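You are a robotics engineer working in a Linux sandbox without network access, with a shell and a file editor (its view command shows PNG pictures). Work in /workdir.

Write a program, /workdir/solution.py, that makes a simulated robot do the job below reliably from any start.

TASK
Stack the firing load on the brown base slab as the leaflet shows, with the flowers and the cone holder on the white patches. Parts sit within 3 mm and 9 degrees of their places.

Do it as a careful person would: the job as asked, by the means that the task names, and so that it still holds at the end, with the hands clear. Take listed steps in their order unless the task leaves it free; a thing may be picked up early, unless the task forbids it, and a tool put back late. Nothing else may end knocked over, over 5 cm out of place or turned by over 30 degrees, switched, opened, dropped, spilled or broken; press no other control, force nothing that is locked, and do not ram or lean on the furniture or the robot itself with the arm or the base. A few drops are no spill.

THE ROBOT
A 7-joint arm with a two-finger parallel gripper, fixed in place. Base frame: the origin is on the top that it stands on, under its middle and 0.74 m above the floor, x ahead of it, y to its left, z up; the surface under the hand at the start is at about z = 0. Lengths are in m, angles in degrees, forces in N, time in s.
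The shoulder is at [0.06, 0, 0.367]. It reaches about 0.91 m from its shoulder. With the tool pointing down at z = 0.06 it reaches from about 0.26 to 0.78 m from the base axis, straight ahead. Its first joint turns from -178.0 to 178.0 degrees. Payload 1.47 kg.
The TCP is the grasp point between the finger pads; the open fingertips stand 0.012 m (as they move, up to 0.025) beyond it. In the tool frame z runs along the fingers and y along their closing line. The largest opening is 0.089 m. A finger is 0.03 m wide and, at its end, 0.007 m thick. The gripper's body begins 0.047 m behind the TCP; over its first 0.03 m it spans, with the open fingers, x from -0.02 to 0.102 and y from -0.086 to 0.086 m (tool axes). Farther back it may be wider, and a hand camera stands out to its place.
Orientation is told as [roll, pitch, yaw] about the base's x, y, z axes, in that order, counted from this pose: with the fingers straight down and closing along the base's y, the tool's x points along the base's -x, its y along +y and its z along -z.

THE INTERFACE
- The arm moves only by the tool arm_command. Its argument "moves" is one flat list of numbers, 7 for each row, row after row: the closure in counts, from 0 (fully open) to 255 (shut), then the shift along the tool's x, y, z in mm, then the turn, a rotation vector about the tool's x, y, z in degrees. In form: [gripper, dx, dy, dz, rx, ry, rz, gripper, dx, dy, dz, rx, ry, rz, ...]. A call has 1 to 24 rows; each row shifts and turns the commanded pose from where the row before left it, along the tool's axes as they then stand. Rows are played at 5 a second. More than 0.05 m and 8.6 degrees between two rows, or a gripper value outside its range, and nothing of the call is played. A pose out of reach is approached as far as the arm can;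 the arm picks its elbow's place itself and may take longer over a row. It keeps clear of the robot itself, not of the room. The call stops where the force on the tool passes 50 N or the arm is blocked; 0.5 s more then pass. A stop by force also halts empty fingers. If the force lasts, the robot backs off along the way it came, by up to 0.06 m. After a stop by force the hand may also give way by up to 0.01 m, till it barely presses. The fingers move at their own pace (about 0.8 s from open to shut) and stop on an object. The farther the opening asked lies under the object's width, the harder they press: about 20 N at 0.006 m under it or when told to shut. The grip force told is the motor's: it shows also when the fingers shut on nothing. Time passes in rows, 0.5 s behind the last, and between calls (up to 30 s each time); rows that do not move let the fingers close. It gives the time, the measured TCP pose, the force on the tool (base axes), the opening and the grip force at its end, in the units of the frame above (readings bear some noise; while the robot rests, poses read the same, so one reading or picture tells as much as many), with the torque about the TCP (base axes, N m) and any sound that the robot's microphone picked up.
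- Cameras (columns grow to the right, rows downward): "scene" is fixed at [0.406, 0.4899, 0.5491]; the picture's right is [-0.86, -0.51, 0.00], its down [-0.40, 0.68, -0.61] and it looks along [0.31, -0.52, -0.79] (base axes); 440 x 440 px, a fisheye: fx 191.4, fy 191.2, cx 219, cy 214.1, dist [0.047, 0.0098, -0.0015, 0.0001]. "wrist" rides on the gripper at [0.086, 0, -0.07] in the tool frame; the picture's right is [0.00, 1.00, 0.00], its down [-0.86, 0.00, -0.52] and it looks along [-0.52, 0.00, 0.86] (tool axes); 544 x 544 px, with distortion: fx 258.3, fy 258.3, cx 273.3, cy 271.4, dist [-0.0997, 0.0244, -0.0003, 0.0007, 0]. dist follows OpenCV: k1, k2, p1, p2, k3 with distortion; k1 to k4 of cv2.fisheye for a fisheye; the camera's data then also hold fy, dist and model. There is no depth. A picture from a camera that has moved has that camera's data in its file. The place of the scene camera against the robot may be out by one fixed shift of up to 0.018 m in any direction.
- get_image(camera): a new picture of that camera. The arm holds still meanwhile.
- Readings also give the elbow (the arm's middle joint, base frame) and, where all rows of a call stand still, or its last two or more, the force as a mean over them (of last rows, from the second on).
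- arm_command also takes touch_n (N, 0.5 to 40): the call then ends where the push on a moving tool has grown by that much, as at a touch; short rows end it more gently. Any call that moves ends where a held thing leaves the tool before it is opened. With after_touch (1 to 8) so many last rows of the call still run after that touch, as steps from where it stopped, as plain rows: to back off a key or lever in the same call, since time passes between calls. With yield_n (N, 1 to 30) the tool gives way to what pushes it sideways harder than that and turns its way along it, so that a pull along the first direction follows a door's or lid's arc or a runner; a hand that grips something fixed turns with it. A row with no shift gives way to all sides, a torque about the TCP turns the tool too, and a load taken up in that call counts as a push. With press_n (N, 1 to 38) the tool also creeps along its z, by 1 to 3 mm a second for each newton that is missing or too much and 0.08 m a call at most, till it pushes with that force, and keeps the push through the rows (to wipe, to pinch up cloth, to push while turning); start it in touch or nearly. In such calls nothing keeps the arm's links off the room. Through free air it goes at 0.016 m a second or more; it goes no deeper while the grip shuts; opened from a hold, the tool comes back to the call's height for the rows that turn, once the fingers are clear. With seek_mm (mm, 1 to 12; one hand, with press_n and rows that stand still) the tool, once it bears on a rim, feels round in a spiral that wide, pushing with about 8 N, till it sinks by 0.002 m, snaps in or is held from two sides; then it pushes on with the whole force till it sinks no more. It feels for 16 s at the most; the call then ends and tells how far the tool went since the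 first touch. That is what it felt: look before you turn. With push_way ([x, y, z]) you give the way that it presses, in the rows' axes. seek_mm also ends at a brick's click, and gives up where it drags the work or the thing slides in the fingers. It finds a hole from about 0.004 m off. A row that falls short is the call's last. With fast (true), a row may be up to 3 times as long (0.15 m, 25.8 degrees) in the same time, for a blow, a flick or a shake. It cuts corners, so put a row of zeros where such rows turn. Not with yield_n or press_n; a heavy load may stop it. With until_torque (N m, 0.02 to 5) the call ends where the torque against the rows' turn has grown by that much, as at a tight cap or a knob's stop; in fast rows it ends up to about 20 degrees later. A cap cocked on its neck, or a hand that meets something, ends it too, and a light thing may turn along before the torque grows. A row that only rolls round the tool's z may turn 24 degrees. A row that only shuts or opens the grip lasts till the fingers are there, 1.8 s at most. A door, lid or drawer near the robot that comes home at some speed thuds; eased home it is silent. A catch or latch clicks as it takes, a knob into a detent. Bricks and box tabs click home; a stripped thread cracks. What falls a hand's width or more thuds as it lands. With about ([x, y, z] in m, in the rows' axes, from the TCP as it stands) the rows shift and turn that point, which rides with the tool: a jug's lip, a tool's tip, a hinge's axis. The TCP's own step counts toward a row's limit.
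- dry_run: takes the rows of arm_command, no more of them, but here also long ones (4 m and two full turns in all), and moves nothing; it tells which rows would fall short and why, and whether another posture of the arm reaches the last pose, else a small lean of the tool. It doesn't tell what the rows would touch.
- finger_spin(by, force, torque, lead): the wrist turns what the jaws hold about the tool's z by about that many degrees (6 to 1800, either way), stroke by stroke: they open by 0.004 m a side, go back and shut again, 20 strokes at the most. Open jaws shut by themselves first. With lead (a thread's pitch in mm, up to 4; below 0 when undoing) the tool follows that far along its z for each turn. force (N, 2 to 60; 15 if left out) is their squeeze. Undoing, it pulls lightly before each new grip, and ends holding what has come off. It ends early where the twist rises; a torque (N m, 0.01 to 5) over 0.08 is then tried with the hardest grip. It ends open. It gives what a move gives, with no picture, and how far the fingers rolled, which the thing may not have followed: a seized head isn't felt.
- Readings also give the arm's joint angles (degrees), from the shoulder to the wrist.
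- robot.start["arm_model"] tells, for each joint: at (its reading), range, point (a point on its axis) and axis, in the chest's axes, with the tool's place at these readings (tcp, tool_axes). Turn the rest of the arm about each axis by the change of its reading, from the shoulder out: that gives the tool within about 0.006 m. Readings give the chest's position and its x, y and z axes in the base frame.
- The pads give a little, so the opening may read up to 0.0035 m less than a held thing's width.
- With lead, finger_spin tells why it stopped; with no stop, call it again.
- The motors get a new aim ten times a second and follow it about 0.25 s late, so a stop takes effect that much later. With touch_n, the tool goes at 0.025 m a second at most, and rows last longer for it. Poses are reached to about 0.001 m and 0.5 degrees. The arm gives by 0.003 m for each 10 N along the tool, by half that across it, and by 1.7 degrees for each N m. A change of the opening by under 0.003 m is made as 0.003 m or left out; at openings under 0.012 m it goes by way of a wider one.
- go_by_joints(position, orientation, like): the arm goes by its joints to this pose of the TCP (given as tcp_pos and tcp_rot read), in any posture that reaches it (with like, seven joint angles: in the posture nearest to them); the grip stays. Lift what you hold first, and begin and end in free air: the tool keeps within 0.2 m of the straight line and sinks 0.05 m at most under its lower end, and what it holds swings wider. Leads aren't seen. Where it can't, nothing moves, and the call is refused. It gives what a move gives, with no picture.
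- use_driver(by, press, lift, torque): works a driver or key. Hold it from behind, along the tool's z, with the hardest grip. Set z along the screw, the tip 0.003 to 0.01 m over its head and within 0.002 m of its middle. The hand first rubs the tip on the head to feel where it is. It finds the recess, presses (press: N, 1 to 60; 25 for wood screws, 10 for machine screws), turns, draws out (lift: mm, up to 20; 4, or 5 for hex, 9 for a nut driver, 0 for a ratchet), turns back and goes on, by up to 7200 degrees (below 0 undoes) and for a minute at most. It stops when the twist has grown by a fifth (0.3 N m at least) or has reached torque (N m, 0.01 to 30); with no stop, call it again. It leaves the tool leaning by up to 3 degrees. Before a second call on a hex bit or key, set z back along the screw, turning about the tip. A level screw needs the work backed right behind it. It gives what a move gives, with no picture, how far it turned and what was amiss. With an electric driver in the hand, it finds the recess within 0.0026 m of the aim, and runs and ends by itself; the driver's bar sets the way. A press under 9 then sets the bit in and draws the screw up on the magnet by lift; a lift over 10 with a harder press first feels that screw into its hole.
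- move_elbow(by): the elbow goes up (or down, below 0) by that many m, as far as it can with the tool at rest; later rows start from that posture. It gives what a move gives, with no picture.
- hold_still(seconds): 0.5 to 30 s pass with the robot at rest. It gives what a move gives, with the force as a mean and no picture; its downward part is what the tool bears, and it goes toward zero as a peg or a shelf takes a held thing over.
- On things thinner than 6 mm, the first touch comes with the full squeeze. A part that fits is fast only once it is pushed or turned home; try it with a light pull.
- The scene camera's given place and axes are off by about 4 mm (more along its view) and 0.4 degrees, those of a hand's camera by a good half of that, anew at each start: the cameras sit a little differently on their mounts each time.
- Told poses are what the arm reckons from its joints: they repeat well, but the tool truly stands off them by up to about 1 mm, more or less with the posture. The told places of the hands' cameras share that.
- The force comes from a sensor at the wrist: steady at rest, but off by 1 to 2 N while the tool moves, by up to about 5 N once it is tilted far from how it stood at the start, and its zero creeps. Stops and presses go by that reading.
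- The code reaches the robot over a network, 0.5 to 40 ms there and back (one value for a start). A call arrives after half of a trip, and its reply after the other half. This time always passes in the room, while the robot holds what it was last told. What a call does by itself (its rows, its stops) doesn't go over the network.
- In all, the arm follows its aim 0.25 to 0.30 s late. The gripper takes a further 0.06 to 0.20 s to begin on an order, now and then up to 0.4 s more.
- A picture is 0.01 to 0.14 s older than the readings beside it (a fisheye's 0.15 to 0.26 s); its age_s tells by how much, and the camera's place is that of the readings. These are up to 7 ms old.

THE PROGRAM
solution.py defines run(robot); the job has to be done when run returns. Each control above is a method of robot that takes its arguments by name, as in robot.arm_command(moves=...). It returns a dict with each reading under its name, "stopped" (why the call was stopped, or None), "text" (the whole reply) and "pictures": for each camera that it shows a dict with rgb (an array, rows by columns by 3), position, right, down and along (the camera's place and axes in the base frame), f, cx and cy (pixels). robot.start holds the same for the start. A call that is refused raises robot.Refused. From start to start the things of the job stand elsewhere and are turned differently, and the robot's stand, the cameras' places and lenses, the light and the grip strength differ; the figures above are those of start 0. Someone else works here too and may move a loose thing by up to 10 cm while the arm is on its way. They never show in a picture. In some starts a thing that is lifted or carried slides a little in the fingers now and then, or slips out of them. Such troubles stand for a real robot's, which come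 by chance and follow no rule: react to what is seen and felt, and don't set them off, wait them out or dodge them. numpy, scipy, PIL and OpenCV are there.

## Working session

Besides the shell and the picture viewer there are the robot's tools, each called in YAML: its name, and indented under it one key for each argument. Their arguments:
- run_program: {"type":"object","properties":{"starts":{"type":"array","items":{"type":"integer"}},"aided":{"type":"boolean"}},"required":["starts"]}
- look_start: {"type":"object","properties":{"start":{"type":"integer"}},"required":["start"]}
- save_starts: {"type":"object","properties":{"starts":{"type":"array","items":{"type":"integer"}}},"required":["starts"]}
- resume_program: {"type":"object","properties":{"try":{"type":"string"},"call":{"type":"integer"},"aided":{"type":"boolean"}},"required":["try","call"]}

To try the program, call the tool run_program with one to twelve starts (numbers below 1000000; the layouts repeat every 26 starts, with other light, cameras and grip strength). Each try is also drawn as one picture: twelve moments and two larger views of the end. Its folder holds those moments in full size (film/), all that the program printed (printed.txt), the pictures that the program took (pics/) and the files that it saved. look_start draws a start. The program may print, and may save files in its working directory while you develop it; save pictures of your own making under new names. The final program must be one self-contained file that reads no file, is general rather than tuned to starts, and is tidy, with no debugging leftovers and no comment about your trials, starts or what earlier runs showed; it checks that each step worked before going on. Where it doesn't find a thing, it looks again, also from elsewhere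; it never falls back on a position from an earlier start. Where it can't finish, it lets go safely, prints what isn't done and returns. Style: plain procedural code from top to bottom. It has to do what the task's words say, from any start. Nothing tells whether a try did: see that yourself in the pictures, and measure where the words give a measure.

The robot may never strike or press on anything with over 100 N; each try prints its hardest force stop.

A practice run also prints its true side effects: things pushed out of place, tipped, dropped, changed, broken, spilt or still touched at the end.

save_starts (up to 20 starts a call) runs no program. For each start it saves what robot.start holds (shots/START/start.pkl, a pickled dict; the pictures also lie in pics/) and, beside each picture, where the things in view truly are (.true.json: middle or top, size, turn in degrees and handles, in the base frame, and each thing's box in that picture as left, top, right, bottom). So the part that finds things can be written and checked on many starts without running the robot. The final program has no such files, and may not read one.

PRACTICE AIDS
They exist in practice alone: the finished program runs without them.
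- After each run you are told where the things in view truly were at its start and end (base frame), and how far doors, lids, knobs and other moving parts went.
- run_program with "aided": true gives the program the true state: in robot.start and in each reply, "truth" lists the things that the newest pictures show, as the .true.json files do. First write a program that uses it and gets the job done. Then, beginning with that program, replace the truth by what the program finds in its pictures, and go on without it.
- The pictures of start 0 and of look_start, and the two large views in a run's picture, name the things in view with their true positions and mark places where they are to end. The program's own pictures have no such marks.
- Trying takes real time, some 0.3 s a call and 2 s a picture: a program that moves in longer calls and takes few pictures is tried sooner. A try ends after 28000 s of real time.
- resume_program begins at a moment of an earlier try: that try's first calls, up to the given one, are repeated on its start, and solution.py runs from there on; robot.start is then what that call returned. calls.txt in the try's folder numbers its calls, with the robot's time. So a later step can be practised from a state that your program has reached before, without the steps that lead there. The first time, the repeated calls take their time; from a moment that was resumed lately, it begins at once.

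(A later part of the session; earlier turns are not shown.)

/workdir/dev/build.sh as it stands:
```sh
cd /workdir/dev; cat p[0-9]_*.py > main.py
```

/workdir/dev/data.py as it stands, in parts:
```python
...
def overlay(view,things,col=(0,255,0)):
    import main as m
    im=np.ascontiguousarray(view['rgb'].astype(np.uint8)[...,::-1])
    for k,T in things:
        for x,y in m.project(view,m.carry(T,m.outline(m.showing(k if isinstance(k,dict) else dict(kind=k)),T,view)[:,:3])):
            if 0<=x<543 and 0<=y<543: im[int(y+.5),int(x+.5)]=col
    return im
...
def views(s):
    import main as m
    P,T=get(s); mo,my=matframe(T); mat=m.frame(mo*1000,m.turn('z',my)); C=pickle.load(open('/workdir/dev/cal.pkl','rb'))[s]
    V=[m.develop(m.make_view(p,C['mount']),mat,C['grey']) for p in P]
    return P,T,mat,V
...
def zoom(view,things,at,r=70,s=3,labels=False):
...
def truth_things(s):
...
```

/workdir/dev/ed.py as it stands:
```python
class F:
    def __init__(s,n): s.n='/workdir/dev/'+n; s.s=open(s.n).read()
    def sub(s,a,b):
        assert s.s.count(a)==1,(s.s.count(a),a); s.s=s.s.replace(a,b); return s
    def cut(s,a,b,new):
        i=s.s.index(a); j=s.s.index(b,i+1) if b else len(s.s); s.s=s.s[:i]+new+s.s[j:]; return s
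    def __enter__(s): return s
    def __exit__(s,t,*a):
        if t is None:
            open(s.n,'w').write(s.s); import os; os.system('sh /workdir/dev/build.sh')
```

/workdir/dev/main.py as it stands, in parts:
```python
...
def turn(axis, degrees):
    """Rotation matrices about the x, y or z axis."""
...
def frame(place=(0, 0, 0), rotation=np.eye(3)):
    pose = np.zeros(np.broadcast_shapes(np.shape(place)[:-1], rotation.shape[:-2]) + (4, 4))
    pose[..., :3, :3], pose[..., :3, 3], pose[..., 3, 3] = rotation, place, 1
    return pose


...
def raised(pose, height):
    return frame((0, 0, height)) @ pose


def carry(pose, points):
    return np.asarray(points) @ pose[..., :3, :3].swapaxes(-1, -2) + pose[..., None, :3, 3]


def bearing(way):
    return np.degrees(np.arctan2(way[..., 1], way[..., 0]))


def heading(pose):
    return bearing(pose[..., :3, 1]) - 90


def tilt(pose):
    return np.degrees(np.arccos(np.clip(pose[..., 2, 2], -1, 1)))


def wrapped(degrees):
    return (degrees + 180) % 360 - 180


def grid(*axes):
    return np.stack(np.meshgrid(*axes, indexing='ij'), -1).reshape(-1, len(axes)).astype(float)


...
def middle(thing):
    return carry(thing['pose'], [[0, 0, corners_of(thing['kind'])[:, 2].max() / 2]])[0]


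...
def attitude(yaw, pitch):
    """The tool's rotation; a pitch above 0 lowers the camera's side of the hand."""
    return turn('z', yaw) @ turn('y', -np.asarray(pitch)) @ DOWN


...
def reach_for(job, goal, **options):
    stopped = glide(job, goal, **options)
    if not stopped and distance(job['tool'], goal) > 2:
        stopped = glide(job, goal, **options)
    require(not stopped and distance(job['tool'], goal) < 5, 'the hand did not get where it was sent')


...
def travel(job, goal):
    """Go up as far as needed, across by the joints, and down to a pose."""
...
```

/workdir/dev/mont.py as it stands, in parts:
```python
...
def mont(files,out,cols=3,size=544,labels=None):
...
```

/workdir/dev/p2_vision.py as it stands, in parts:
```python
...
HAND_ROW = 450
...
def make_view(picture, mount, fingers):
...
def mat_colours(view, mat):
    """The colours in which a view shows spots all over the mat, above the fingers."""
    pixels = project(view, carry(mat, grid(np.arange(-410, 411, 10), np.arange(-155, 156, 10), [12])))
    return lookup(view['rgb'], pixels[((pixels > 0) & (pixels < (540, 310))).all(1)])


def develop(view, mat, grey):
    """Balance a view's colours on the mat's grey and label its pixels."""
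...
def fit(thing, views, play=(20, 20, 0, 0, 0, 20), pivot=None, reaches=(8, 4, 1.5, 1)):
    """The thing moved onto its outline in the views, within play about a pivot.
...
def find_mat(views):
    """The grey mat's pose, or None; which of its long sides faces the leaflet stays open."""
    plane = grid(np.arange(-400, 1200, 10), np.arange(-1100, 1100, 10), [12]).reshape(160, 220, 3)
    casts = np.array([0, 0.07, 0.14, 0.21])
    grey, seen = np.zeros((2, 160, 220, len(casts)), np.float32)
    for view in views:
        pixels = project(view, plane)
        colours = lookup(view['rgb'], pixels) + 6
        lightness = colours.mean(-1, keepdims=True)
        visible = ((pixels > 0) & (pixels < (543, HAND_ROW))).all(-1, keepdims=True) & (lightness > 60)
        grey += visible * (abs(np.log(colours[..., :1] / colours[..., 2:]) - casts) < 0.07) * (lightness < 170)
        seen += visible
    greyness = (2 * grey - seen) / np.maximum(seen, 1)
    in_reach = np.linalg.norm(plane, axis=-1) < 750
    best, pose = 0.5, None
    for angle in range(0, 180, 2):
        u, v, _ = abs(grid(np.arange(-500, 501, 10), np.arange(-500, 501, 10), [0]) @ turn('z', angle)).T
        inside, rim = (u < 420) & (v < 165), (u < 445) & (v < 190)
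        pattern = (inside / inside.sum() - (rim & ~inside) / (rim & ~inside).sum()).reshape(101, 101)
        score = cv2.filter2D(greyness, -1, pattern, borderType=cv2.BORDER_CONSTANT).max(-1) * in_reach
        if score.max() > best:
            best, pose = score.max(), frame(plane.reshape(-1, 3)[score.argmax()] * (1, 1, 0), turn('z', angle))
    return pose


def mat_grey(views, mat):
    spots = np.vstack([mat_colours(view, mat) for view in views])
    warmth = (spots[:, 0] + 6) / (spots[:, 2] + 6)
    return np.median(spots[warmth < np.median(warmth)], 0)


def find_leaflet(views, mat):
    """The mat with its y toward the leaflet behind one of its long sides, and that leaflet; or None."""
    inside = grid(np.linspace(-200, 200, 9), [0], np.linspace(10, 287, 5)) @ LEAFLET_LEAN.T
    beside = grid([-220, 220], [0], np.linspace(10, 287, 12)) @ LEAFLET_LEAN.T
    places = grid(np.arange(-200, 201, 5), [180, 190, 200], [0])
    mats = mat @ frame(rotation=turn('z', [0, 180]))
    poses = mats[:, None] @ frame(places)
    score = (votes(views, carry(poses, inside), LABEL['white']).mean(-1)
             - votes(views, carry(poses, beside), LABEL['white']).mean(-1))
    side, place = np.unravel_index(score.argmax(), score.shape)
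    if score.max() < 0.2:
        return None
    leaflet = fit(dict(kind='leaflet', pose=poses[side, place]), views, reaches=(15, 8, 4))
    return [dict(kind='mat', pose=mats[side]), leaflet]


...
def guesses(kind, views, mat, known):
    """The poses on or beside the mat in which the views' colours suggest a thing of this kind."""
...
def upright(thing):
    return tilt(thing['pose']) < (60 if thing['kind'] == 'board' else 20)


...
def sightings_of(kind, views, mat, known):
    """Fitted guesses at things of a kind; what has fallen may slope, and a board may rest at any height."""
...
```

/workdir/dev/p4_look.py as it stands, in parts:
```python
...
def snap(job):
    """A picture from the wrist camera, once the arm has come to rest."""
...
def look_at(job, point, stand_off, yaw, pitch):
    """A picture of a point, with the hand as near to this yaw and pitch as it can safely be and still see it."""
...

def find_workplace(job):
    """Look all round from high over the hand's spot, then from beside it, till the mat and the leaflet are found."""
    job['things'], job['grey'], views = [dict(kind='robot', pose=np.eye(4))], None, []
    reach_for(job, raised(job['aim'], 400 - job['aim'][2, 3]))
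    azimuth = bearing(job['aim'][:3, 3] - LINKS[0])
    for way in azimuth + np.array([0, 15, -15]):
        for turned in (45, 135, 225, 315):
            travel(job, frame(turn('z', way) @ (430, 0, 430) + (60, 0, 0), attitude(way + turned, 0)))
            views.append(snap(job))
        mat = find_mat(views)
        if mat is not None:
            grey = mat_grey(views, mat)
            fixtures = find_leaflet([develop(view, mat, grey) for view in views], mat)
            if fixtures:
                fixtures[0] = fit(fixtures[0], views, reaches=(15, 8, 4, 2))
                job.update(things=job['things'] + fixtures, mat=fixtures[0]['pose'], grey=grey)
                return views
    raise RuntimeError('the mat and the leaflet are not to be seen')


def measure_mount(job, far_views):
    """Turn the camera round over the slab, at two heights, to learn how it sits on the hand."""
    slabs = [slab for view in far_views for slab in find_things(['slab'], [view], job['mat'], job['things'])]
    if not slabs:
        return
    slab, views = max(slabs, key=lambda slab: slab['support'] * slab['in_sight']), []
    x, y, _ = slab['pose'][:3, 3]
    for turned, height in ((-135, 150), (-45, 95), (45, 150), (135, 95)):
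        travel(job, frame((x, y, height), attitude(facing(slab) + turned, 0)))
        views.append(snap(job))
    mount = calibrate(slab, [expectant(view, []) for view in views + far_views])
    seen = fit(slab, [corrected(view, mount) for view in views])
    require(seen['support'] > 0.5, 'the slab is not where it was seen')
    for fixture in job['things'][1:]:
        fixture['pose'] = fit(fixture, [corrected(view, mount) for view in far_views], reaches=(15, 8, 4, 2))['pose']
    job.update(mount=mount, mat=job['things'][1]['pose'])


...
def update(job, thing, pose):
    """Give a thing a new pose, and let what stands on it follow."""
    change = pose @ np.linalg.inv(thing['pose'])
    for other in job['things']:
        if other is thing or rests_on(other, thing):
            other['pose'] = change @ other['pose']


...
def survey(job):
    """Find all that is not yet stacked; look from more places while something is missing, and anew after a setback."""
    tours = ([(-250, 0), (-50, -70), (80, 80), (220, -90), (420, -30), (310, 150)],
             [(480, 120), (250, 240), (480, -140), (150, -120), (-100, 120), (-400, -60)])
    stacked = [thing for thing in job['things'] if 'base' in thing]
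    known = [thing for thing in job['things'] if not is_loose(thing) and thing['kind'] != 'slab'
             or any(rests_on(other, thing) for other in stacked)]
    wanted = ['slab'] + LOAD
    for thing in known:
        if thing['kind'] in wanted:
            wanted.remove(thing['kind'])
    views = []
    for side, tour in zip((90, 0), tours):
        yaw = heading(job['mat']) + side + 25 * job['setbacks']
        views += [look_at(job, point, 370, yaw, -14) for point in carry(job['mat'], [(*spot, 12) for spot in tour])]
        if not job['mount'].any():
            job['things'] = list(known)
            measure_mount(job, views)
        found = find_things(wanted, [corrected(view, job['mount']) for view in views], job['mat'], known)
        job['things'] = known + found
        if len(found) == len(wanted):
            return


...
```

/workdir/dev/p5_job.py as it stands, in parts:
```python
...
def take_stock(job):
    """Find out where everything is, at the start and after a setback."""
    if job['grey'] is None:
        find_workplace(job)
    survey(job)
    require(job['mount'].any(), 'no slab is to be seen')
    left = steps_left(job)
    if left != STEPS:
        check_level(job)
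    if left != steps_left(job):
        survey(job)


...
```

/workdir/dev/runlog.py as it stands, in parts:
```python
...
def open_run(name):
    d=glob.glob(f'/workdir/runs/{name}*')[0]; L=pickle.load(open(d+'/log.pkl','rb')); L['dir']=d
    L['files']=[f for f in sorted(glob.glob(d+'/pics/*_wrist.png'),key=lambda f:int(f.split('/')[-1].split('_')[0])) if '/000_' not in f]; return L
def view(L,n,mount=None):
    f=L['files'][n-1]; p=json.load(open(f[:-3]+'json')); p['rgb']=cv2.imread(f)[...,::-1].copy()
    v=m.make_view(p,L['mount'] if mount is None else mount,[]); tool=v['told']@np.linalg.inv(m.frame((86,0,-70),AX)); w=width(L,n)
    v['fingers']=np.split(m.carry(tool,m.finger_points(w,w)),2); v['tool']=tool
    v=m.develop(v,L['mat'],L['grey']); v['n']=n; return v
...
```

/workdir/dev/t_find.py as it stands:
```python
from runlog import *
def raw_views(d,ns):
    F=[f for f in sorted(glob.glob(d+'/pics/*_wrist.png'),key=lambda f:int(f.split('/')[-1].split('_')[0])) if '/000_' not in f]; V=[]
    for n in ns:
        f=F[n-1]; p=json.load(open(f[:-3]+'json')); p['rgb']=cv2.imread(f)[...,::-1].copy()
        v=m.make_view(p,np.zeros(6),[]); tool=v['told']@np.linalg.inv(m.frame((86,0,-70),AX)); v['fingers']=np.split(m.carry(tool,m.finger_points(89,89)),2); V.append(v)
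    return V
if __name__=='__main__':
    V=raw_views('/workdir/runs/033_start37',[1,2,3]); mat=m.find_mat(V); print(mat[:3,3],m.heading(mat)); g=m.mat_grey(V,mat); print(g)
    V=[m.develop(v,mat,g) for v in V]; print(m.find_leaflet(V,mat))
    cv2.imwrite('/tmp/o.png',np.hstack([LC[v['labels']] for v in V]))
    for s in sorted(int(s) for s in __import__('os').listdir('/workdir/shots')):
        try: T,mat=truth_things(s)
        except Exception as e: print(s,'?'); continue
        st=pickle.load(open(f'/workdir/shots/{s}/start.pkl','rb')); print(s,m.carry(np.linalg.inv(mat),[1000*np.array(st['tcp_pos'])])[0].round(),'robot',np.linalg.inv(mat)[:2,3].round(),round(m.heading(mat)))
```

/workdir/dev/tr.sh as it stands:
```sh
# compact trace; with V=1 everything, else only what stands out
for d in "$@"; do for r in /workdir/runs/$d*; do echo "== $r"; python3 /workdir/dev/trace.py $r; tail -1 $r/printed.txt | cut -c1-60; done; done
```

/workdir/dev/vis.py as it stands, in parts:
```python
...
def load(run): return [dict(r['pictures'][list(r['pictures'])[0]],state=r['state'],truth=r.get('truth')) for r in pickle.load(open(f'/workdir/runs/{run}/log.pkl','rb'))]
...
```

```bash
cd /workdir/dev; cat > t_light.py <<'E'
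from t_find import *
import os
rows=[]
for s in sorted(int(s) for s in os.listdir('/workdir/shots')):
    try: T,mat=truth_things(s)
    except Exception as e:
        try: T,mat=truth_things(s%26)
        except Exception: print(s,'?'); continue
    st=pickle.load(open(f'/workdir/shots/{s}/start.pkl','rb')); v=m.make_view(st['pictures']['wrist'],np.zeros(6),[])
    n=len(m.mat_colours(v,mat))
    if n<60: print(s,'few',n); continue
    g=m.mat_grey([v],mat)+6; rows.append((s,n,g.mean(),np.log(g[0]/g[2]),np.log(g[1]**2/g[0]/g[2])/2,v['rgb'][:450].mean(),mat[0,3],mat[1,3]))
R=np.array(rows); print(R[np.argsort(R[:,2])][[0,1,2,3,4,-5,-4,-3,-2,-1]]); print(R[np.argsort(R[:,3])][[0,1,2,3,4,-5,-4,-3,-2,-1]]); print(R[:,4].min(),R[:,4].max(),len(R))
E
python t_light.py
```

```text
[[5246.   1340.     49.33    0.06    0.05   44.42  626.22  -52.72]
 [5268.   1489.     74.67    0.12    0.01   73.41  429.04  454.86]
 [5237.   1325.     76.      0.12    0.02   74.33  430.    455.  ]
 [5243.   1431.     77.      0.13    0.04   69.32  626.22  -52.72]
 [5234.   1484.     79.33    0.13    0.05   79.67  480.    405.5 ]
 [5238.   1723.    130.      0.13    0.04  128.04  557.17   18.66]
 [  21.   1576.    132.      0.1     0.01  125.53  618.67  -46.84]
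 [5214.   1745.    142.67    0.04    0.    124.16  455.86 -438.54]
 [5240.    966.    149.     -0.01    0.01  121.83  455.86 -438.54]
 [5261.    774.    152.33    0.09    0.01  126.66  450.5  -421.  ]]
[[5204.   1232.    129.67   -0.09    0.02  115.25  469.14 -340.54]
 [5230.   2441.    113.33   -0.05    0.04  102.8   469.14 -340.54]
 [  24.   1167.    110.67   -0.05    0.03  110.35  626.22  -52.72]
 [5245.   1130.     97.33   -0.04    0.04   92.49  634.34  -51.17]
 [5210.   1232.    122.67   -0.02    0.    125.61  626.22  -52.72]
 [5212.   1986.     85.67    0.17    0.03   90.48  557.17   18.66]
 [5208.    672.     91.17    0.18    0.01   88.84  480.    405.5 ]
 [   5.   1691.     83.33    0.2     0.05   84.53  554.     22.  ]
 [5254.    683.    103.67    0.2     0.05   99.71  619.72  -53.22]
 [5231.   1154.    102.33    0.21    0.03   86.76  554.34   22.33]]
-0.010526725091040134 0.05268510803580284 85
```

```bash
cd /workdir; python -c "
import cv2,numpy as np
r=[]
for s in (5246,5261,5204):
    a=cv2.imread(f'shots/{s}/pics/000_wrist.png'); b=cv2.resize(cv2.imread(f'shots/{s}/pics/000_scene.png'),(544,544)); r.append(np.vstack([a,b]))
cv2.imwrite('/tmp/o.png',cv2.resize(np.hstack(r),None,fx=.8,fy=.8,interpolation=cv2.INTER_AREA))"
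```

```text
(no output)
```

View /tmp/o.png

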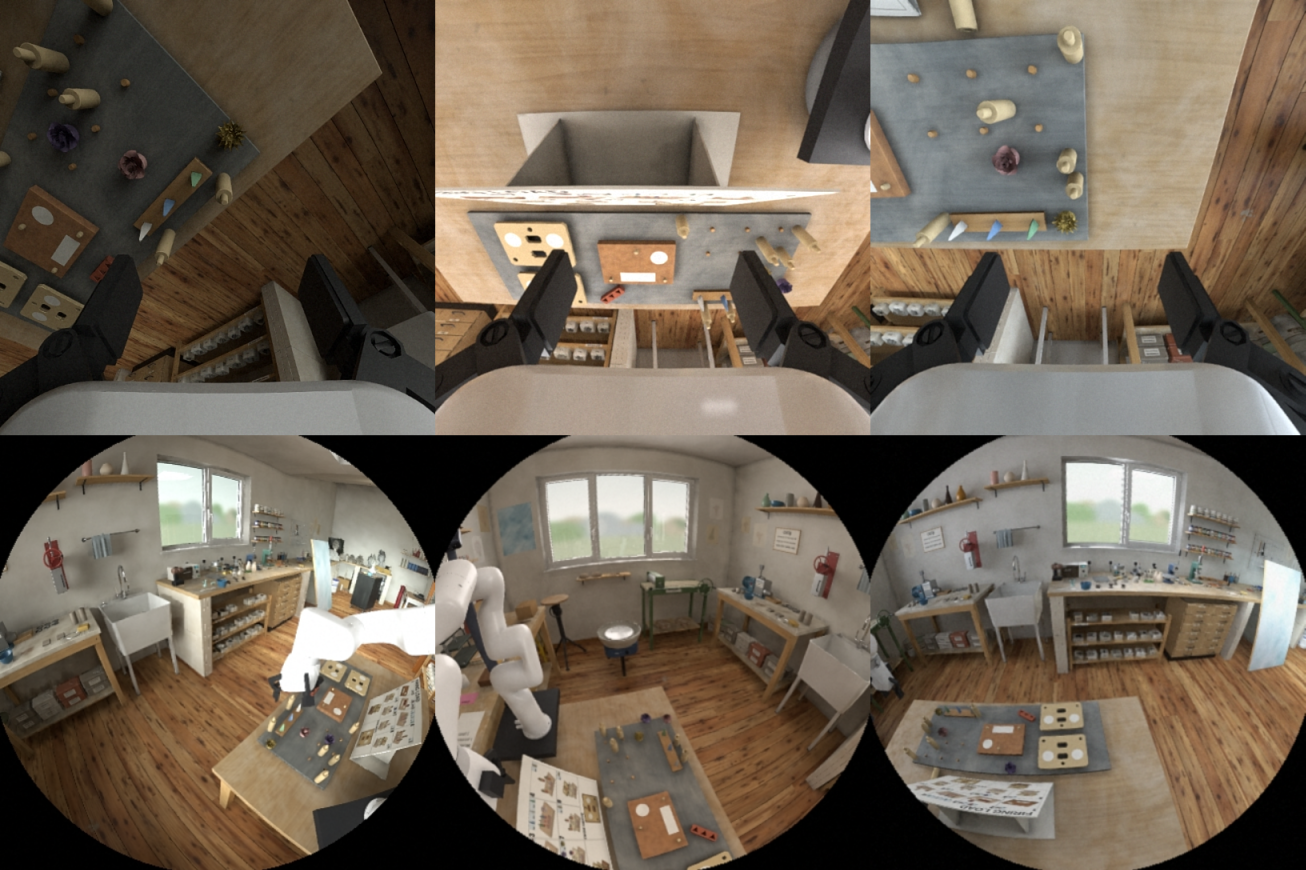

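```bash
cd /workdir; python -c "
import cv2,numpy as np,os
S=sorted(int(s) for s in os.listdir('shots') if int(s)>5000)
ims=[]
for s in S:
    a=cv2.resize(cv2.imread(f'shots/{s}/pics/000_wrist.png')[:440],(163,132),interpolation=cv2.INTER_AREA); cv2.putText(a,str(s),(2,128),0,.4,(0,255,0),1); ims.append(a)
cv2.imwrite('/tmp/o.png',np.vstack([np.hstack(ims[i:i+10]) for i in range(0,60,10)]))"
```

```text
(no output)
```

View /tmp/o.png

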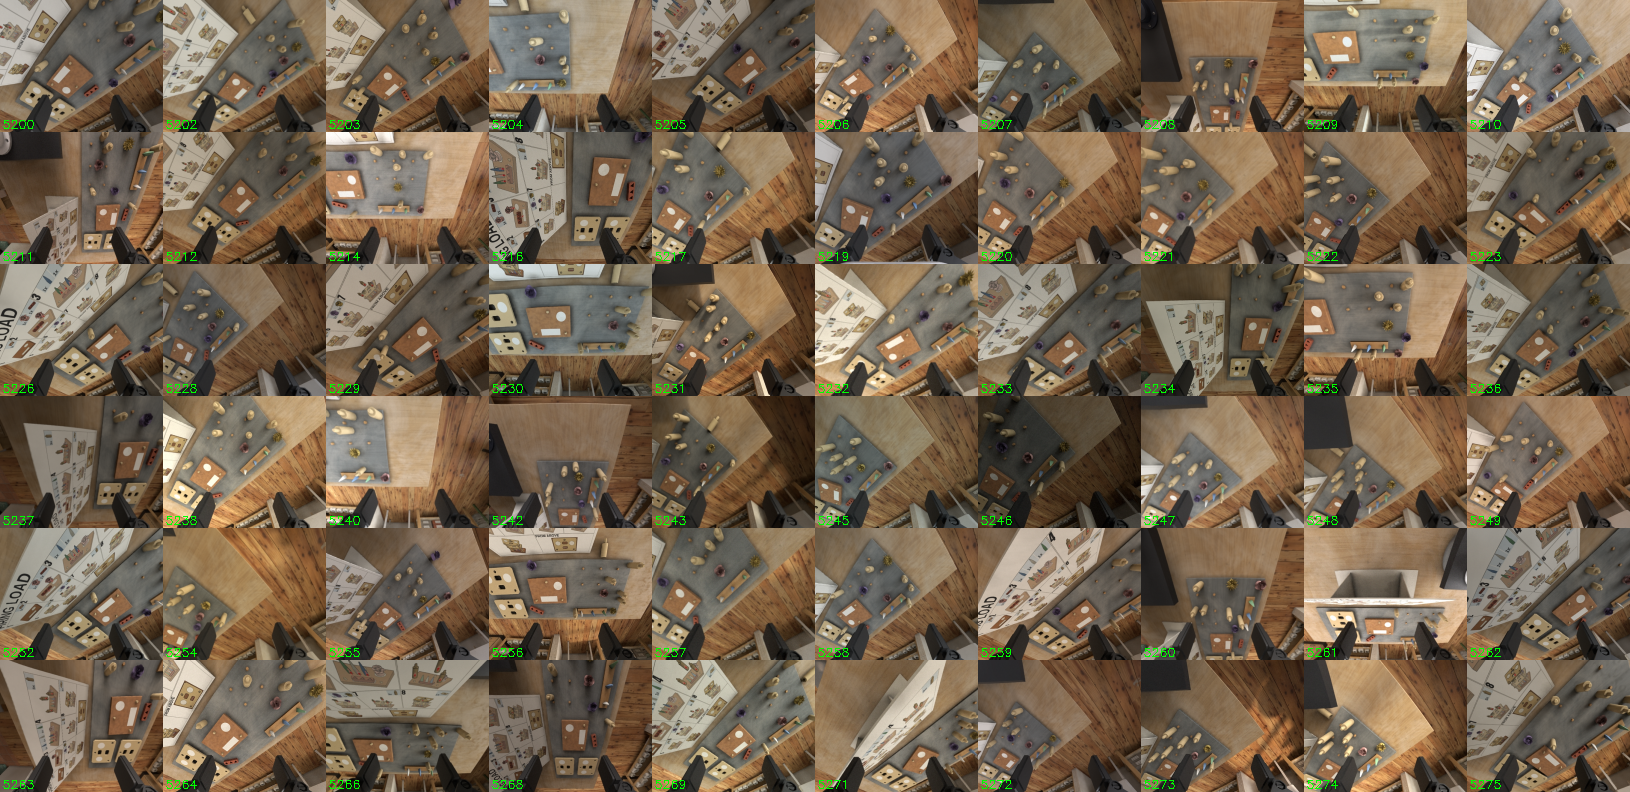

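```bash
cd /workdir/dev; cp p*.py old/ 2>/dev/null; cat > /tmp/e.py <<'E'
from ed import F
with F('p2_vision.py') as f:
    f.sub("""    casts = np.array([0, 0.07, 0.14, 0.21])
""","""    casts = np.arange(-0.21, 0.3, 0.07)
""")
    f.sub("""        lightness = colours.mean(-1, keepdims=True)
        visible = ((pixels > 0) & (pixels < (543, HAND_ROW))).all(-1, keepdims=True) & (lightness > 60)
        grey += visible * (abs(np.log(colours[..., :1] / colours[..., 2:]) - casts) < 0.07) * (lightness < 170)
""","""        lightness = colours.mean(-1, keepdims=True) / (view['rgb'][:HAND_ROW].mean() + 6)
        visible = ((pixels > 0) & (pixels < (543, HAND_ROW))).all(-1, keepdims=True) & (lightness > 0.6)
        grey += visible * (abs(np.log(colours[..., :1] / colours[..., 2:]) - casts) < 0.07) * (lightness < 1.6)
""")
E
python /tmp/e.py; cat > t_find3.py <<'E'
from t_find import *
import time
def true_mat(L):
    T=[t for n in L['truth'] for t in L['truth'][n] or [] if 'ware' in t['name']]
    if T: return m.frame((*np.array(T[0]['centre'][:2])*1000,0),m.turn('z',T[0]['yaw']))
    B={tuple(t['centre']):t for n in range(1,5) for t in L['truth'][n] or [] if 'shelf' in t['name']}; B=list(B.values())
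    return m.frame((np.array(B[0]['centre'])+B[1]['centre'])*(500,500,0),m.turn('z',B[0]['yaw']))@m.frame((250,0,0))
def true_leaf(L):
    T=[t for n in L['truth'] for t in L['truth'][n] or [] if 'leaflet' in t['name']]
    return m.frame(np.array(T[0]['centre'])*(1000,1000,0),m.turn('z',T[0]['yaw']))@m.frame((0,-96,0)) if T else None
def err(true,mat):
    if true is None: return '?'
    e=np.linalg.inv(true)@mat; return f"({e[0,3]:.0f},{e[1,3]:.0f},{m.wrapped(m.heading(e)):.0f})"
if __name__=='__main__':
  for d in sorted(glob.glob('/workdir/runs/037_*')):
    L=pickle.load(open(d+'/log.pkl','rb')); true=true_mat(L); out=[d[-7:]]
    for ns in ([1,2,3,4],[1,2,3,4,5,9]):
        t0=time.time(); V=raw_views(d,ns); mat=m.find_mat(V)
        if mat is None: out.append('no mat'); continue
        g=m.mat_grey(V,mat); W=[m.develop(v,mat,g) for v in V]; fx=m.find_leaflet(W,mat)
        if not fx: out.append('no leaflet'); continue
        f=m.fit(fx[0],W,reaches=(15,8,4,2))
        out.append(f"| {err(true,fx[0]['pose'])} {err(true,f['pose'])} s{f['support']:.2f} leaf {err(true_leaf(L),fx[1]['pose'])} s{fx[1]['support']:.2f} {time.time()-t0:.0f}s")
    print(*out)
E
python t_find3.py
```

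```text
start31 | (9,-2,0) (1,-2,1) s0.37 leaf ? s0.59 1s | (-6,-2,0) (-0,-2,-0) s0.45 leaf ? s0.65 1s
start37 | (0,-4,0) (1,-2,1) s0.24 leaf ? s0.10 1s | (0,-4,0) (-1,-3,-0) s0.38 leaf ? s0.38 1s
start38 no mat no mat
start40 | (-1,6,-1) (-3,-0,-0) s0.48 leaf (4,-0,-0) s0.33 1s | (-1,6,-1) (3,0,0) s0.39 leaf (-11,1,-0) s0.34 1s
start41 | (0,-4,0) (2,-0,0) s0.38 leaf ? s0.51 1s | (0,-4,0) (1,-1,-0) s0.50 leaf ? s0.45 1s
start42 | (59,3,1) (59,2,0) s0.34 leaf (2,4,-0) s0.65 1s | (-1,2,-1) (-0,-3,0) s0.41 leaf (2,3,-0) s0.51 1s
start43 | (-8,2,-1) (-2,0,-0) s0.44 leaf (1,2,-0) s0.39 1s | (-1,-5,-1) (-1,-5,-0) s0.37 leaf (-0,0,-1) s0.35 1s
start44 | (6,2,-1) (-4,-2,0) s0.50 leaf (1,1,1) s0.62 1s | (-8,2,-1) (0,-1,0) s0.39 leaf (0,1,0) s0.66 1s
start45 | (4,0,0) (-3,-2,0) s0.45 leaf (78,-17,-7) s0.07 1s | (4,0,0) (-3,1,0) s0.33 leaf (-84,7,-2) s0.29 1s
start46 | (6,2,-1) (-1,0,-0) s0.36 leaf (121,3,-0) s0.36 1s | (-1,-5,1) (-1,0,-0) s0.49 leaf (106,3,-0) s0.38 1sTraceback (most recent call last):
  File "/tmp/e.py", line 1, in <module>
    from ed import F
ModuleNotFoundError: No module named 'ed'
```

```bash
cd /workdir/dev; PYTHONPATH=. python /tmp/e.py; python t_find3.py; cat > t_leaf2.py <<'E'
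from t_find3 import *
ims=[]
for name in ('037_start45','037_start46'):
    d='/workdir/runs/'+name; L=pickle.load(open(d+'/log.pkl','rb')); V=raw_views(d,[1,2,3,4,5,6,7,9]); mat=true_mat(L); g=m.mat_grey(V,mat); V=[m.develop(v,mat,g) for v in V]
    leaf=true_leaf(L); print((np.linalg.inv(mat)@leaf)[:2,3],[(np.linalg.inv(mat)@t['pose'])[:2,3] for t in L['things'] if t['kind']=='leaflet'])
    ims.append(np.hstack([overlay(v,[('leaflet',leaf)])[:450] for v in V])); ims.append(np.hstack([LC[v['labels']][:450] for v in V]))
cv2.imwrite('/tmp/o.png',cv2.resize(np.vstack(ims),None,fx=.45,fy=.45,interpolation=cv2.INTER_AREA))
E
python t_leaf2.py
```

```text
start31 | (9,-2,0) (1,-2,1) s0.37 leaf ? s0.59 2s | (-6,-2,0) (-0,-2,-0) s0.45 leaf ? s0.65 2s
start37 | (0,-4,0) (1,-2,1) s0.24 leaf ? s0.10 2s | (0,-4,0) (-1,-3,-0) s0.38 leaf ? s0.38 2s
start38 | (6,4,0) (3,2,-0) s0.22 leaf ? s0.25 2s | (6,4,0) (2,1,-0) s0.28 leaf ? s0.27 2s
start40 | (-1,6,-1) (-3,-0,-0) s0.48 leaf (4,-0,-0) s0.33 2s | (-1,6,-1) (3,0,0) s0.39 leaf (-11,1,-0) s0.34 2s
start41 | (0,-4,0) (2,-0,0) s0.38 leaf ? s0.51 2s | (0,-4,0) (1,-1,-0) s0.50 leaf ? s0.45 2s
start42 | (69,3,1) (71,2,0) s0.30 leaf (2,4,-0) s0.65 2s | (-1,2,-1) (-0,-3,0) s0.41 leaf (2,3,-0) s0.51 2s
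start43 | (-8,2,-1) (-2,0,-0) s0.44 leaf (1,2,-0) s0.39 2s | (-1,-5,-1) (-1,-5,-0) s0.37 leaf (-0,0,-1) s0.35 2s
start44 | (-8,2,-1) (-4,-2,0) s0.50 leaf (1,1,1) s0.62 2s | (-1,-5,1) (0,-1,0) s0.39 leaf (-0,1,0) s0.66 2s
start45 | (4,0,0) (-3,-2,0) s0.45 leaf (78,-17,-7) s0.07 2s | (4,0,0) (-3,1,0) s0.33 leaf (-84,7,-2) s0.29 2s
start46 | (6,2,-1) (-1,0,-0) s0.36 leaf (121,3,-0) s0.36 2s | (-1,-5,1) (-1,0,-0) s0.49 leaf (106,3,-0) s0.38 2s
[ -8.87 203.22] [array([ 68.75, 209.37])]
[ 20.77 196.05] [array([142.74, 200.48])]
```

View /tmp/o.png

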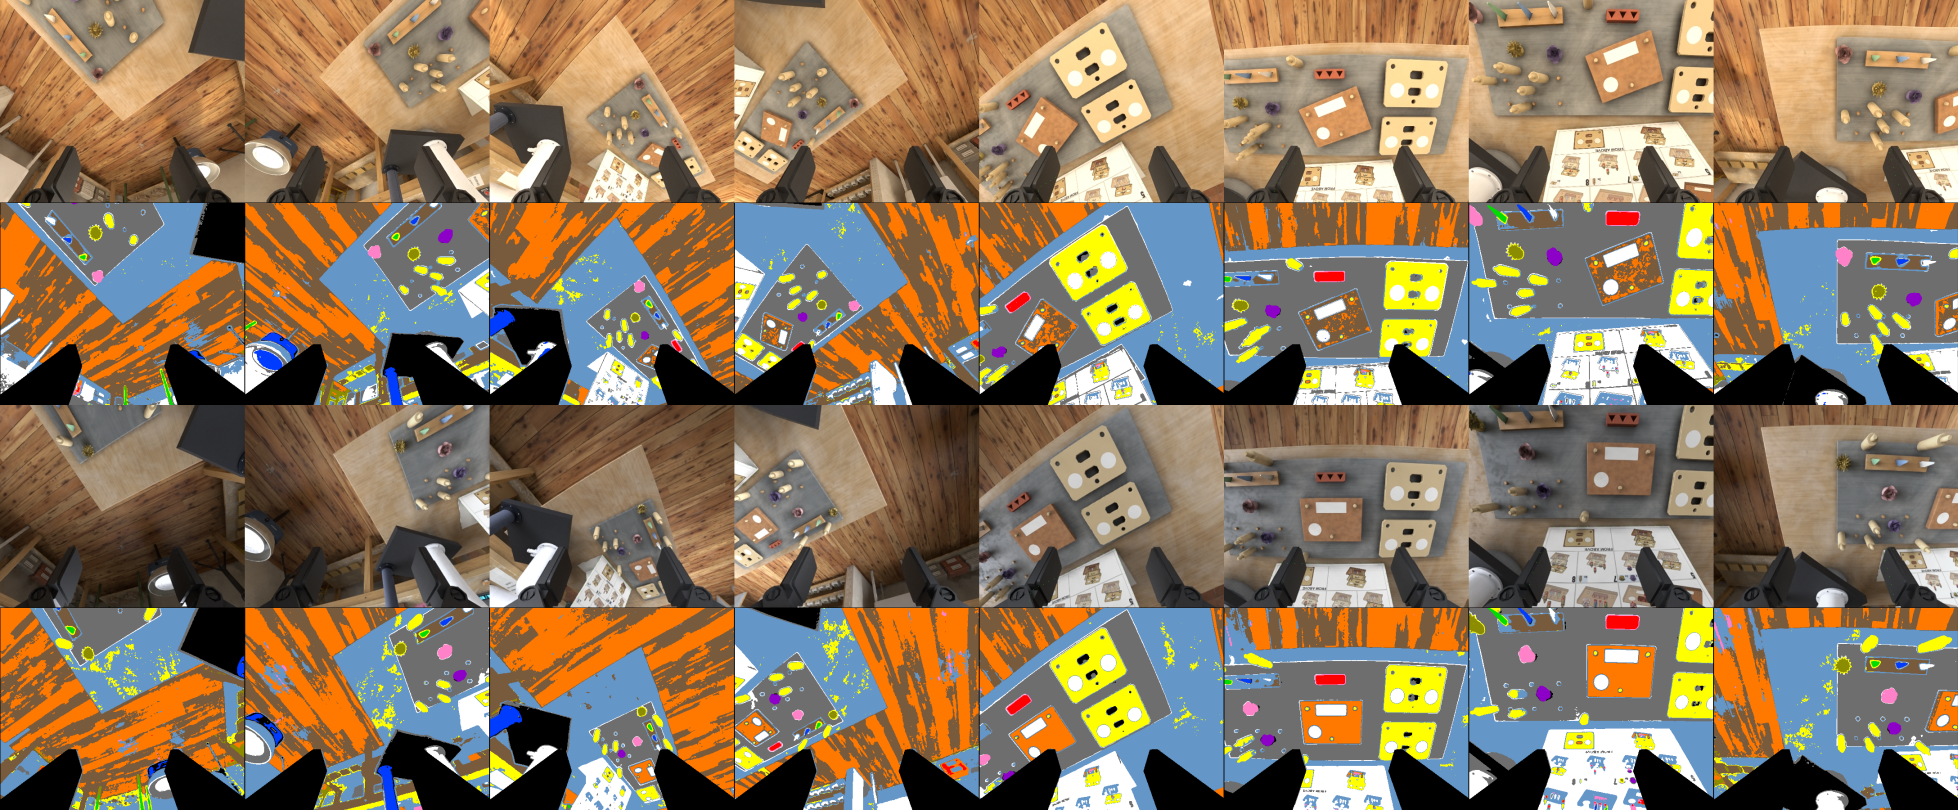

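```bash
cd /workdir/dev; cat > t_leaf2.py <<'E'
from t_find3 import *
for d in sorted(glob.glob('/workdir/runs/037_*')):
    if 'start38' in d: continue
    L=pickle.load(open(d+'/log.pkl','rb')); mat=true_mat(L); out=[d[-7:]]
    leaf=true_leaf(L)
    if leaf is None: leaf=[t for t in truth_things(int(d[-2:])%26)[0] if t['kind']=='leaflet'][0]['pose']
    for ns in ([1,2,3,4,6,7],[6,7]):
        V=raw_views(d,ns); g=m.mat_grey(V,mat); V=[m.develop(v,mat,g) for v in V]; fx=m.find_leaflet(V,mat)
        out.append(fx and f"{err(leaf,fx[1]['pose'])} s{fx[1]['support']:.2f}")
    print(*out)
E
python t_leaf2.py
```

```text
start31 (2,0,0) s0.53 (1,-0,0) s0.62
start37 (4,0,0) s0.36 (0,-1,0) s0.89
start40 (0,1,-0) s0.41 (-1,2,0) s0.78
start41 (3,2,-0) s0.59 (3,1,-0) s0.76
start42 (4,2,0) s0.59 (3,1,0) s0.91
start43 (1,-1,-1) s0.47 (0,-2,-1) s0.86
start44 (0,1,0) s0.66 (-1,1,0) s0.83
start45 (94,-22,-9) s0.08 (-24,-8,-7) s0.27
start46 (89,2,0) s0.37 (-1,1,-0) s0.90
```

```bash
cd /workdir/dev; cat > /tmp/t.py <<'E'
import sys; sys.path.insert(0,'/workdir/dev')
from t_find import *
import os,json
for s in sorted(int(s) for s in os.listdir('/workdir/shots')):
    try: T,mat=truth_things(s)
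    except Exception as e: continue
    leaf=[t for t in T if t['kind']=='leaflet'][0]; e=np.linalg.inv(mat)@leaf['pose']
    if abs(e[1,3]-190)>1e-6: print(s%26,e[:2,3].round(),round(m.wrapped(m.heading(e)),1),end=' | ')
E
python /tmp/t.py
```

```text
0 [-30. 191.] 0.0 | 1 [ -0. 190.] 0.0 | 2 [  1. 193.] 2.0 | 3 [ -6. 191.] -2.0 | 4 [  0. 193.] 0.0 | 5 [-26. 196.] 0.0 | 6 [-85. 195.] -3.0 | 8 [-38. 196.] -1.0 | 11 [-101.  196.] -3.0 | 14 [ 59. 189.] 1.0 | 15 [  0. 189.] 0.0 | 17 [-21. 194.] 1.0 | 20 [ 21. 196.] 1.0 | 22 [-25. 194.] -2.0 | 25 [-16. 201.] -1.0 | 16 [  1. 193.] 0.0 | 0 [-30. 191.] 0.0 | 3 [ -6. 191.] -2.0 | 8 [-38. 197.] -1.0 | 11 [-101.  196.] -3.0 | 9 [ -9. 184.] 0.0 | 11 [-101.  196.] -3.0 | 19 [ -9. 205.] 5.0 | 
```

```bash
cd /workdir/dev; cat > /tmp/e.py <<'E'
from ed import F
with F('p2_vision.py') as f:
    f.sub("""    places = grid(np.arange(-200, 201, 5), [180, 190, 200], [0])
    mats = mat @ frame(rotation=turn('z', [0, 180]))
    poses = mats[:, None] @ frame(places)
""","""    places = grid(np.arange(-200, 201, 5), np.arange(180, 211, 10), np.arange(-9, 10, 3))
    mats = mat @ frame(rotation=turn('z', [0, 180]))
    poses = mats[:, None] @ frame(places * (1, 1, 0), turn('z', places[:, 2]))
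""")
with F('p4_look.py') as f:
    f.cut("def find_workplace(job):","def measure_mount",'''def find_fixtures(job, views, recent):
    """Find the mat in the views and the leaflet in the most recent ones; tells whether both are there."""
    mat = find_mat(views)
    if mat is None:
        return False
    grey = mat_grey(views, mat)
    fixtures = find_leaflet([develop(view, mat, grey) for view in views][-recent:], mat)
    if fixtures:
        fixtures[0] = fit(fixtures[0], views, reaches=(15, 8, 4, 2))
        job.update(things=job['things'][:1] + fixtures, mat=fixtures[0]['pose'], grey=grey)
    return bool(fixtures)


def find_workplace(job):
    """Look all round from high over the hand's first spot, or from beside it; then make sure from over the mat."""
    job['things'], views = [dict(kind='robot', pose=np.eye(4))], []
    reach_for(job, raised(job['aim'], 400 - job['aim'][2, 3]))
    for azimuth in bearing(1000 * np.array(job['robot'].start['tcp_pos']) - LINKS[0]) + np.array([0, 15, -15]):
        for turned in (45, 135, 225, 315):
            travel(job, frame(turn('z', azimuth) @ (430, 0, 430) + (60, 0, 0), attitude(azimuth + turned, 0)))
            views.append(snap(job))
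        if find_fixtures(job, views, len(views)):
            points = carry(job['mat'], [(150, 150, 12), (-150, 150, 12)])
            views += [look_at(job, point, 450, heading(job['mat']) + 90, 0) for point in points]
            if find_fixtures(job, views, len(points)) and job['things'][-1]['support'] > 0.3:
                return
    raise RuntimeError('the mat and the leaflet are not to be seen')


''')
with F('p5_job.py') as f:
    f.sub("""    if job['grey'] is None:
        find_workplace(job)""","""    if not job['mount'].any():
        find_workplace(job)""")
E
PYTHONPATH=. python /tmp/e.py; sed -n '/^def find_workplace/,/^def rests_on/p' p4_look.py | head -24; python t_leaf2.py; sh tr.sh 037_start46 037_start31; cat t_surv.py
```

```text
def find_workplace(job):
    """Look all round from high over the hand's first spot, or from beside it; then make sure from over the mat."""
    job['things'], views = [dict(kind='robot', pose=np.eye(4))], []
    reach_for(job, raised(job['aim'], 400 - job['aim'][2, 3]))
    for azimuth in bearing(1000 * np.array(job['robot'].start['tcp_pos']) - LINKS[0]) + np.array([0, 15, -15]):
        for turned in (45, 135, 225, 315):
            travel(job, frame(turn('z', azimuth) @ (430, 0, 430) + (60, 0, 0), attitude(azimuth + turned, 0)))
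            views.append(snap(job))
        if find_fixtures(job, views, len(views)):
            points = carry(job['mat'], [(150, 150, 12), (-150, 150, 12)])
            views += [look_at(job, point, 450, heading(job['mat']) + 90, 0) for point in points]
            if find_fixtures(job, views, len(points)) and job['things'][-1]['support'] > 0.3:
                return
    raise RuntimeError('the mat and the leaflet are not to be seen')


def measure_mount(job, far_views):
    """Turn the camera round over the slab, at two heights, to learn how it sits on the hand."""
    slabs = [slab for view in far_views for slab in find_things(['slab'], [view], job['mat'], job['things'])]
    if not slabs:
        return
    slab, views = max(slabs, key=lambda slab: slab['support'] * slab['in_sight']), []
    x, y, _ = slab['pose'][:3, 3]
    for turned, height in ((-135, 150), (-45, 95), (45, 150), (135, 95)):
start31 (5,2,2) s0.43 (1,-0,0) s0.62
start37 (48,-8,10) s0.09 (0,-1,0) s0.89
start40 (0,1,-0) s0.41 (-1,2,0) s0.78
start41 (3,2,-0) s0.59 (3,1,-0) s0.76
start42 (4,2,0) s0.56 (3,1,0) s0.91
start43 (1,-1,-1) s0.47 (0,-2,-1) s0.86
start44 (0,1,0) s0.66 (-1,1,0) s0.83
start45 (67,-8,-11) s0.10 (-24,-8,-7) s0.27
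start46 (4,3,1) s0.45 (-1,1,-0) s0.90
== /workdir/runs/037_start46
46 p14 mount [-1.28, 0.61, 0.15, -0.08, -0.02, -0.16]
46 p14 survey tall prop 0.47 19
ro C ho gr
125 p28 tall [606 192 56] y-138 p-0; SET DOWN [483.5 117.5 12.] tilt 0
wh bl C
193 p38 tall [489 304 44] y-245 p-0; tall s0.59 [-3. 2.]; gap -3.2 [0.6 0.5]; THERE? False [[6, 6, 6, 6, 6, 6, 6]]
213 p41 CHECK THERE? False [[6, 6, 6, 6, 6, 6, 6], [1, 1, 1, 1, 1, 1, 1]]; AGAIN
C
226 p45 tall [576 -103 74] y-225 p0; tall s0.03 [1.4 4.]; REQ ('hold_still', '', [0.5762, -0.1021, 0.1625], [0.7, 0.4, 0.1], 0.0376)
231 p46 ## Setback: the tall prop is not where it was seen
250 p52 survey tall prop L 0.93 19
C C ta
282 p59 tall [253 147 56] y-141 p18; gap 5.4 [-0.1 -0.3]
315 p65 study tall prop s0.88 tilt 90
315 p65 tall [624 -144 43] y-221 p24 lying; SET DOWN [632. 96.3 12.] tilt 0
ta C
362 p72 board [861 -171 28] y-225 p-42;
378 p74 REFUSED go_by_joints it found no way there; nothing moved [-1. 16.5 -0.3 126.5 -82.3 27.7 116.8]
da pe C da C sh sh sh C bo
calls 572 pics 110 1230s {'arm_command': 548, 'go_by_joints'
== /workdir/runs/037_start31
46 p14 mount [-1.18, 0.75, 2.8, -0.11, -0.05, 0.23]
46 p14 survey short prop L 0.60, dahlia L 0.52 19
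ro C
83 p22 holder [666 57 19] y-192 p-0; holder s0.03 [0.6 2.2]; REQ ('hold_still', '', [0.6662, 0.0578, 0.1039], [-0.5, 0.0, 0.3], 0.0363)
88 p23 ## Setback: the holder is not where it was seen
125 p35 survey short prop L 0.51 19
C C ho gr wh
200 p48 blue [464 282 41] y-48 p-0; off [0.2 -1.5]
C ho C ta ta ta C bo da pe C da C sh sh
499 p101 study short prop s0.75 tilt 91
499 p101 short [206 92 13] y-135 p30 lying; SET DOWN [323.2 278.3 25.1] tilt 91
529 p106 study short prop s0.87 tilt 90
529 p106 short [355 260 25] y-212 p30 lying; SET DOWN [570.3 164. 12.] tilt 0
sh C bo
calls 599 pics 117 1253s {'arm_command': 551, 'go_by_joints'
# first survey of recorded runs against the truth
from runlog import *
from multiprocessing import Pool
import time,re
def one(d):
    L=open_run(d.split('/')[-1]); n0=[int(k[1]) for l in open(d+'/trace.txt') for k in [re.match(r'\[\d+ p(\d+) \d+s\] mount',l)] if k][0]-9
    ns=range(n0,n0+6); V=[view(L,n) for n in ns]; known=[t for t in L['things'] if t['kind'] in('robot','mat','leaflet')]
    t0=time.time(); F=m.find_things(['slab']+m.LOAD,V,L['mat'],known); T=[t for n in ns for t in L['truth'][n] or []]; out=[]
    for t in F:
        c=[x for x in T if kindof(x['name'])==t['kind']]; x=min(c,key=lambda x:np.linalg.norm(np.array(x['centre'])*1000-m.middle(t)),default=None)
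        if x is None: continue
        e=np.linalg.norm(np.array(x['centre'])*1000-m.middle(t))
        if e>6 or abs(x.get('tilt',0)-m.tilt(t['pose']))>6 or (x.get('tilt',0)==0)!=(m.tilt(t['pose'])<0.01): out.append(f"{t['kind']} e{e:.0f} tilt {m.tilt(t['pose']):.0f}/{x.get('tilt')} s{t['support']:.2f}")
    return f"{d[-11:]} {len(F)} {time.time()-t0:.0f}s {out}"
if __name__=='__main__':
    for r in Pool(2).imap(one,sorted(d for a in sys.argv[1:] for d in glob.glob(f'/workdir/runs/{a}*'))): print(r,flush=True)
```

```bash
cd /workdir/dev; cat > /tmp/t.py <<'E'
import sys; sys.path.insert(0,'/workdir/dev')
from t_find3 import *
L=open_run('037_start46'); V=[view(L,n) for n in range(5,11)]; known=[t for t in L['things'] if t['kind'] in('robot','mat','leaflet')]
I=np.linalg.inv(L['mat'])
print([ (t['name'],t['centre']) for n in range(5,11) for t in L['truth'][n] if 'tall' in t['name'] and t['centre'][1]>.25][:1])
S=[t for k in ('tall prop','short prop') for t in m.sightings_of(k,V,L['mat'],known) if np.linalg.norm(m.middle(t)[:2]-(489,304))<40]
for t in S: print(t['kind'],m.middle(t).round(1),m.carry(I,[m.middle(t)])[0].round(),round(m.tilt(t['pose'])),round(t['support'],2),t['in_sight'])
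S.sort(key=lambda t:-t['support'])
best=[t for t in S if t['kind']=='tall prop' and abs(m.middle(t)[2]-56)<2][0]
mont([zoom(v,[(t,t['pose'])],m.middle(t),50,3) for t in (S[0],best) for v in V[2:]],'/tmp/o.png',4,0,None)
L=open_run('037_start45'); V=[view(L,n) for n in (6,7)]; fx=m.find_leaflet(V,true_mat(L)); leaf=true_leaf(L)
cv2.imwrite('/tmp/o2.png',np.hstack([zoom(v,[(dict(kind='leaflet'),T)],v['pose'][:3,3]+100*v['pose'][:3,2],270,1) for v in V for T in (leaf,fx[1]['pose'])])[200:460])
a=cv2.imread('/tmp/o.png'); b=cv2.imread('/tmp/o2.png'); b=np.vstack([b[:,:1080],b[:,1080:]]); w=max(a.shape[1],b.shape[1]); pad=lambda x:np.pad(x,((0,0),(0,w-x.shape[1]),(0,0)))
cv2.imwrite('/tmp/o.png',np.vstack([pad(a),pad(b)]))
E
python /tmp/t.py
```

```text
[('tall kiln prop', [0.491, 0.299, 0.056])]Traceback (most recent call last):
  File "/tmp/t.py", line 9, in <module>
    best=[t for t in S if t['kind']=='tall prop' and abs(m.middle(t)[2]-56)<2][0]
         ~~~~~~~~~~~~~~~~~~~~~~~~~~~~~~~~~~~~~~~~~~~~~~~~~~~~~~~~~~~~~~~~~~~~~^^^
IndexError: list index out of range
```

```bash
cd /workdir/dev; cat > /tmp/t.py <<'E'
import sys; sys.path.insert(0,'/workdir/dev')
from t_find3 import *
L=open_run('037_start46'); V=[view(L,n) for n in range(5,11)]; known=[t for t in L['things'] if t['kind'] in('robot','mat','leaflet')]
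I=np.linalg.inv(L['mat'])
print(m.carry(I,[(491,299,56)]), [(t['kind'],(I@t['pose'])[:3,3]) for t in known])
for st in list(L['states'].values())[:1]:
  for t in st['things']:
    if 'prop' in t['kind']: print(t['kind'],m.middle(t).round(),m.carry(I,[m.middle(t)])[0].round(),t['support'])
S=[t for k in ('tall prop','short prop') for t in m.guesses(k,V,L['mat'],known) if np.linalg.norm(m.middle(t)[:2]-(489,304))<40]
for t in S:
    f=m.fit(t,V,play=(10,10,0,0,0,20),reaches=(10,5,2.5))
    if m.upright(t): print(t['kind'],m.middle(t).round(1),m.middle(f).round(1),round(m.tilt(t['pose'])),round(f['support'],2),f['in_sight'])
true=dict(kind='tall prop',pose=m.frame((491,299,12))); f=m.fit(true,V,play=(10,10,0,0,0,20),reaches=(10,5,2.5)); print(f['support'],m.middle(f))
mont([zoom(v,[(true,true['pose'])],m.middle(true),50,3,lb) for lb in (False,True) for v in V[2:]],'/tmp/o.png',4,0,None)
L=open_run('037_start45'); V=[view(L,n) for n in (6,7)]; fx=m.find_leaflet(V,true_mat(L)); leaf=true_leaf(L)
cv2.imwrite('/tmp/o2.png',np.hstack([zoom(v,[(dict(kind='leaflet'),T)],v['pose'][:3,3]+100*v['pose'][:3,2],270,1) for v in V for T in (leaf,fx[1]['pose'])])[200:460])
a=cv2.imread('/tmp/o.png'); b=cv2.imread('/tmp/o2.png'); b=np.vstack([b[:,:1080],b[:,1080:]]); w=max(a.shape[1],b.shape[1]); pad=lambda x:np.pad(x,((0,0),(0,w-x.shape[1]),(0,0)))
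cv2.imwrite('/tmp/o.png',np.vstack([pad(a),pad(b)]))
E
python /tmp/t.py
```

```text
[[ 343.06 -153.55   56.  ]] [('robot', array([478.7 , 405.09,   0.  ])), ('mat', array([0., 0., 0.])), ('leaflet', array([141.36, 200.33,   0.  ]))]
short prop [444. -88.  47.] [102. 153.  47.] 0.9201520912547528
tall prop [253. 146.  56.] [403. 122.  56.] 0.91
short prop [314.  70.  47.] [306. 134.  47.] 0.8877450980392156
short prop [360. 103.  47.] [297.  77.  47.] 0.8593272171253823
tall prop [606. 192.  56.] [ 186. -159.   56.] 0.7772727272727273
tall prop [489. 304.  44.] [ 348. -156.   44.] 0.46818181818181814
0.9172566371681417 [491.16 299.49  55.8 ]
```

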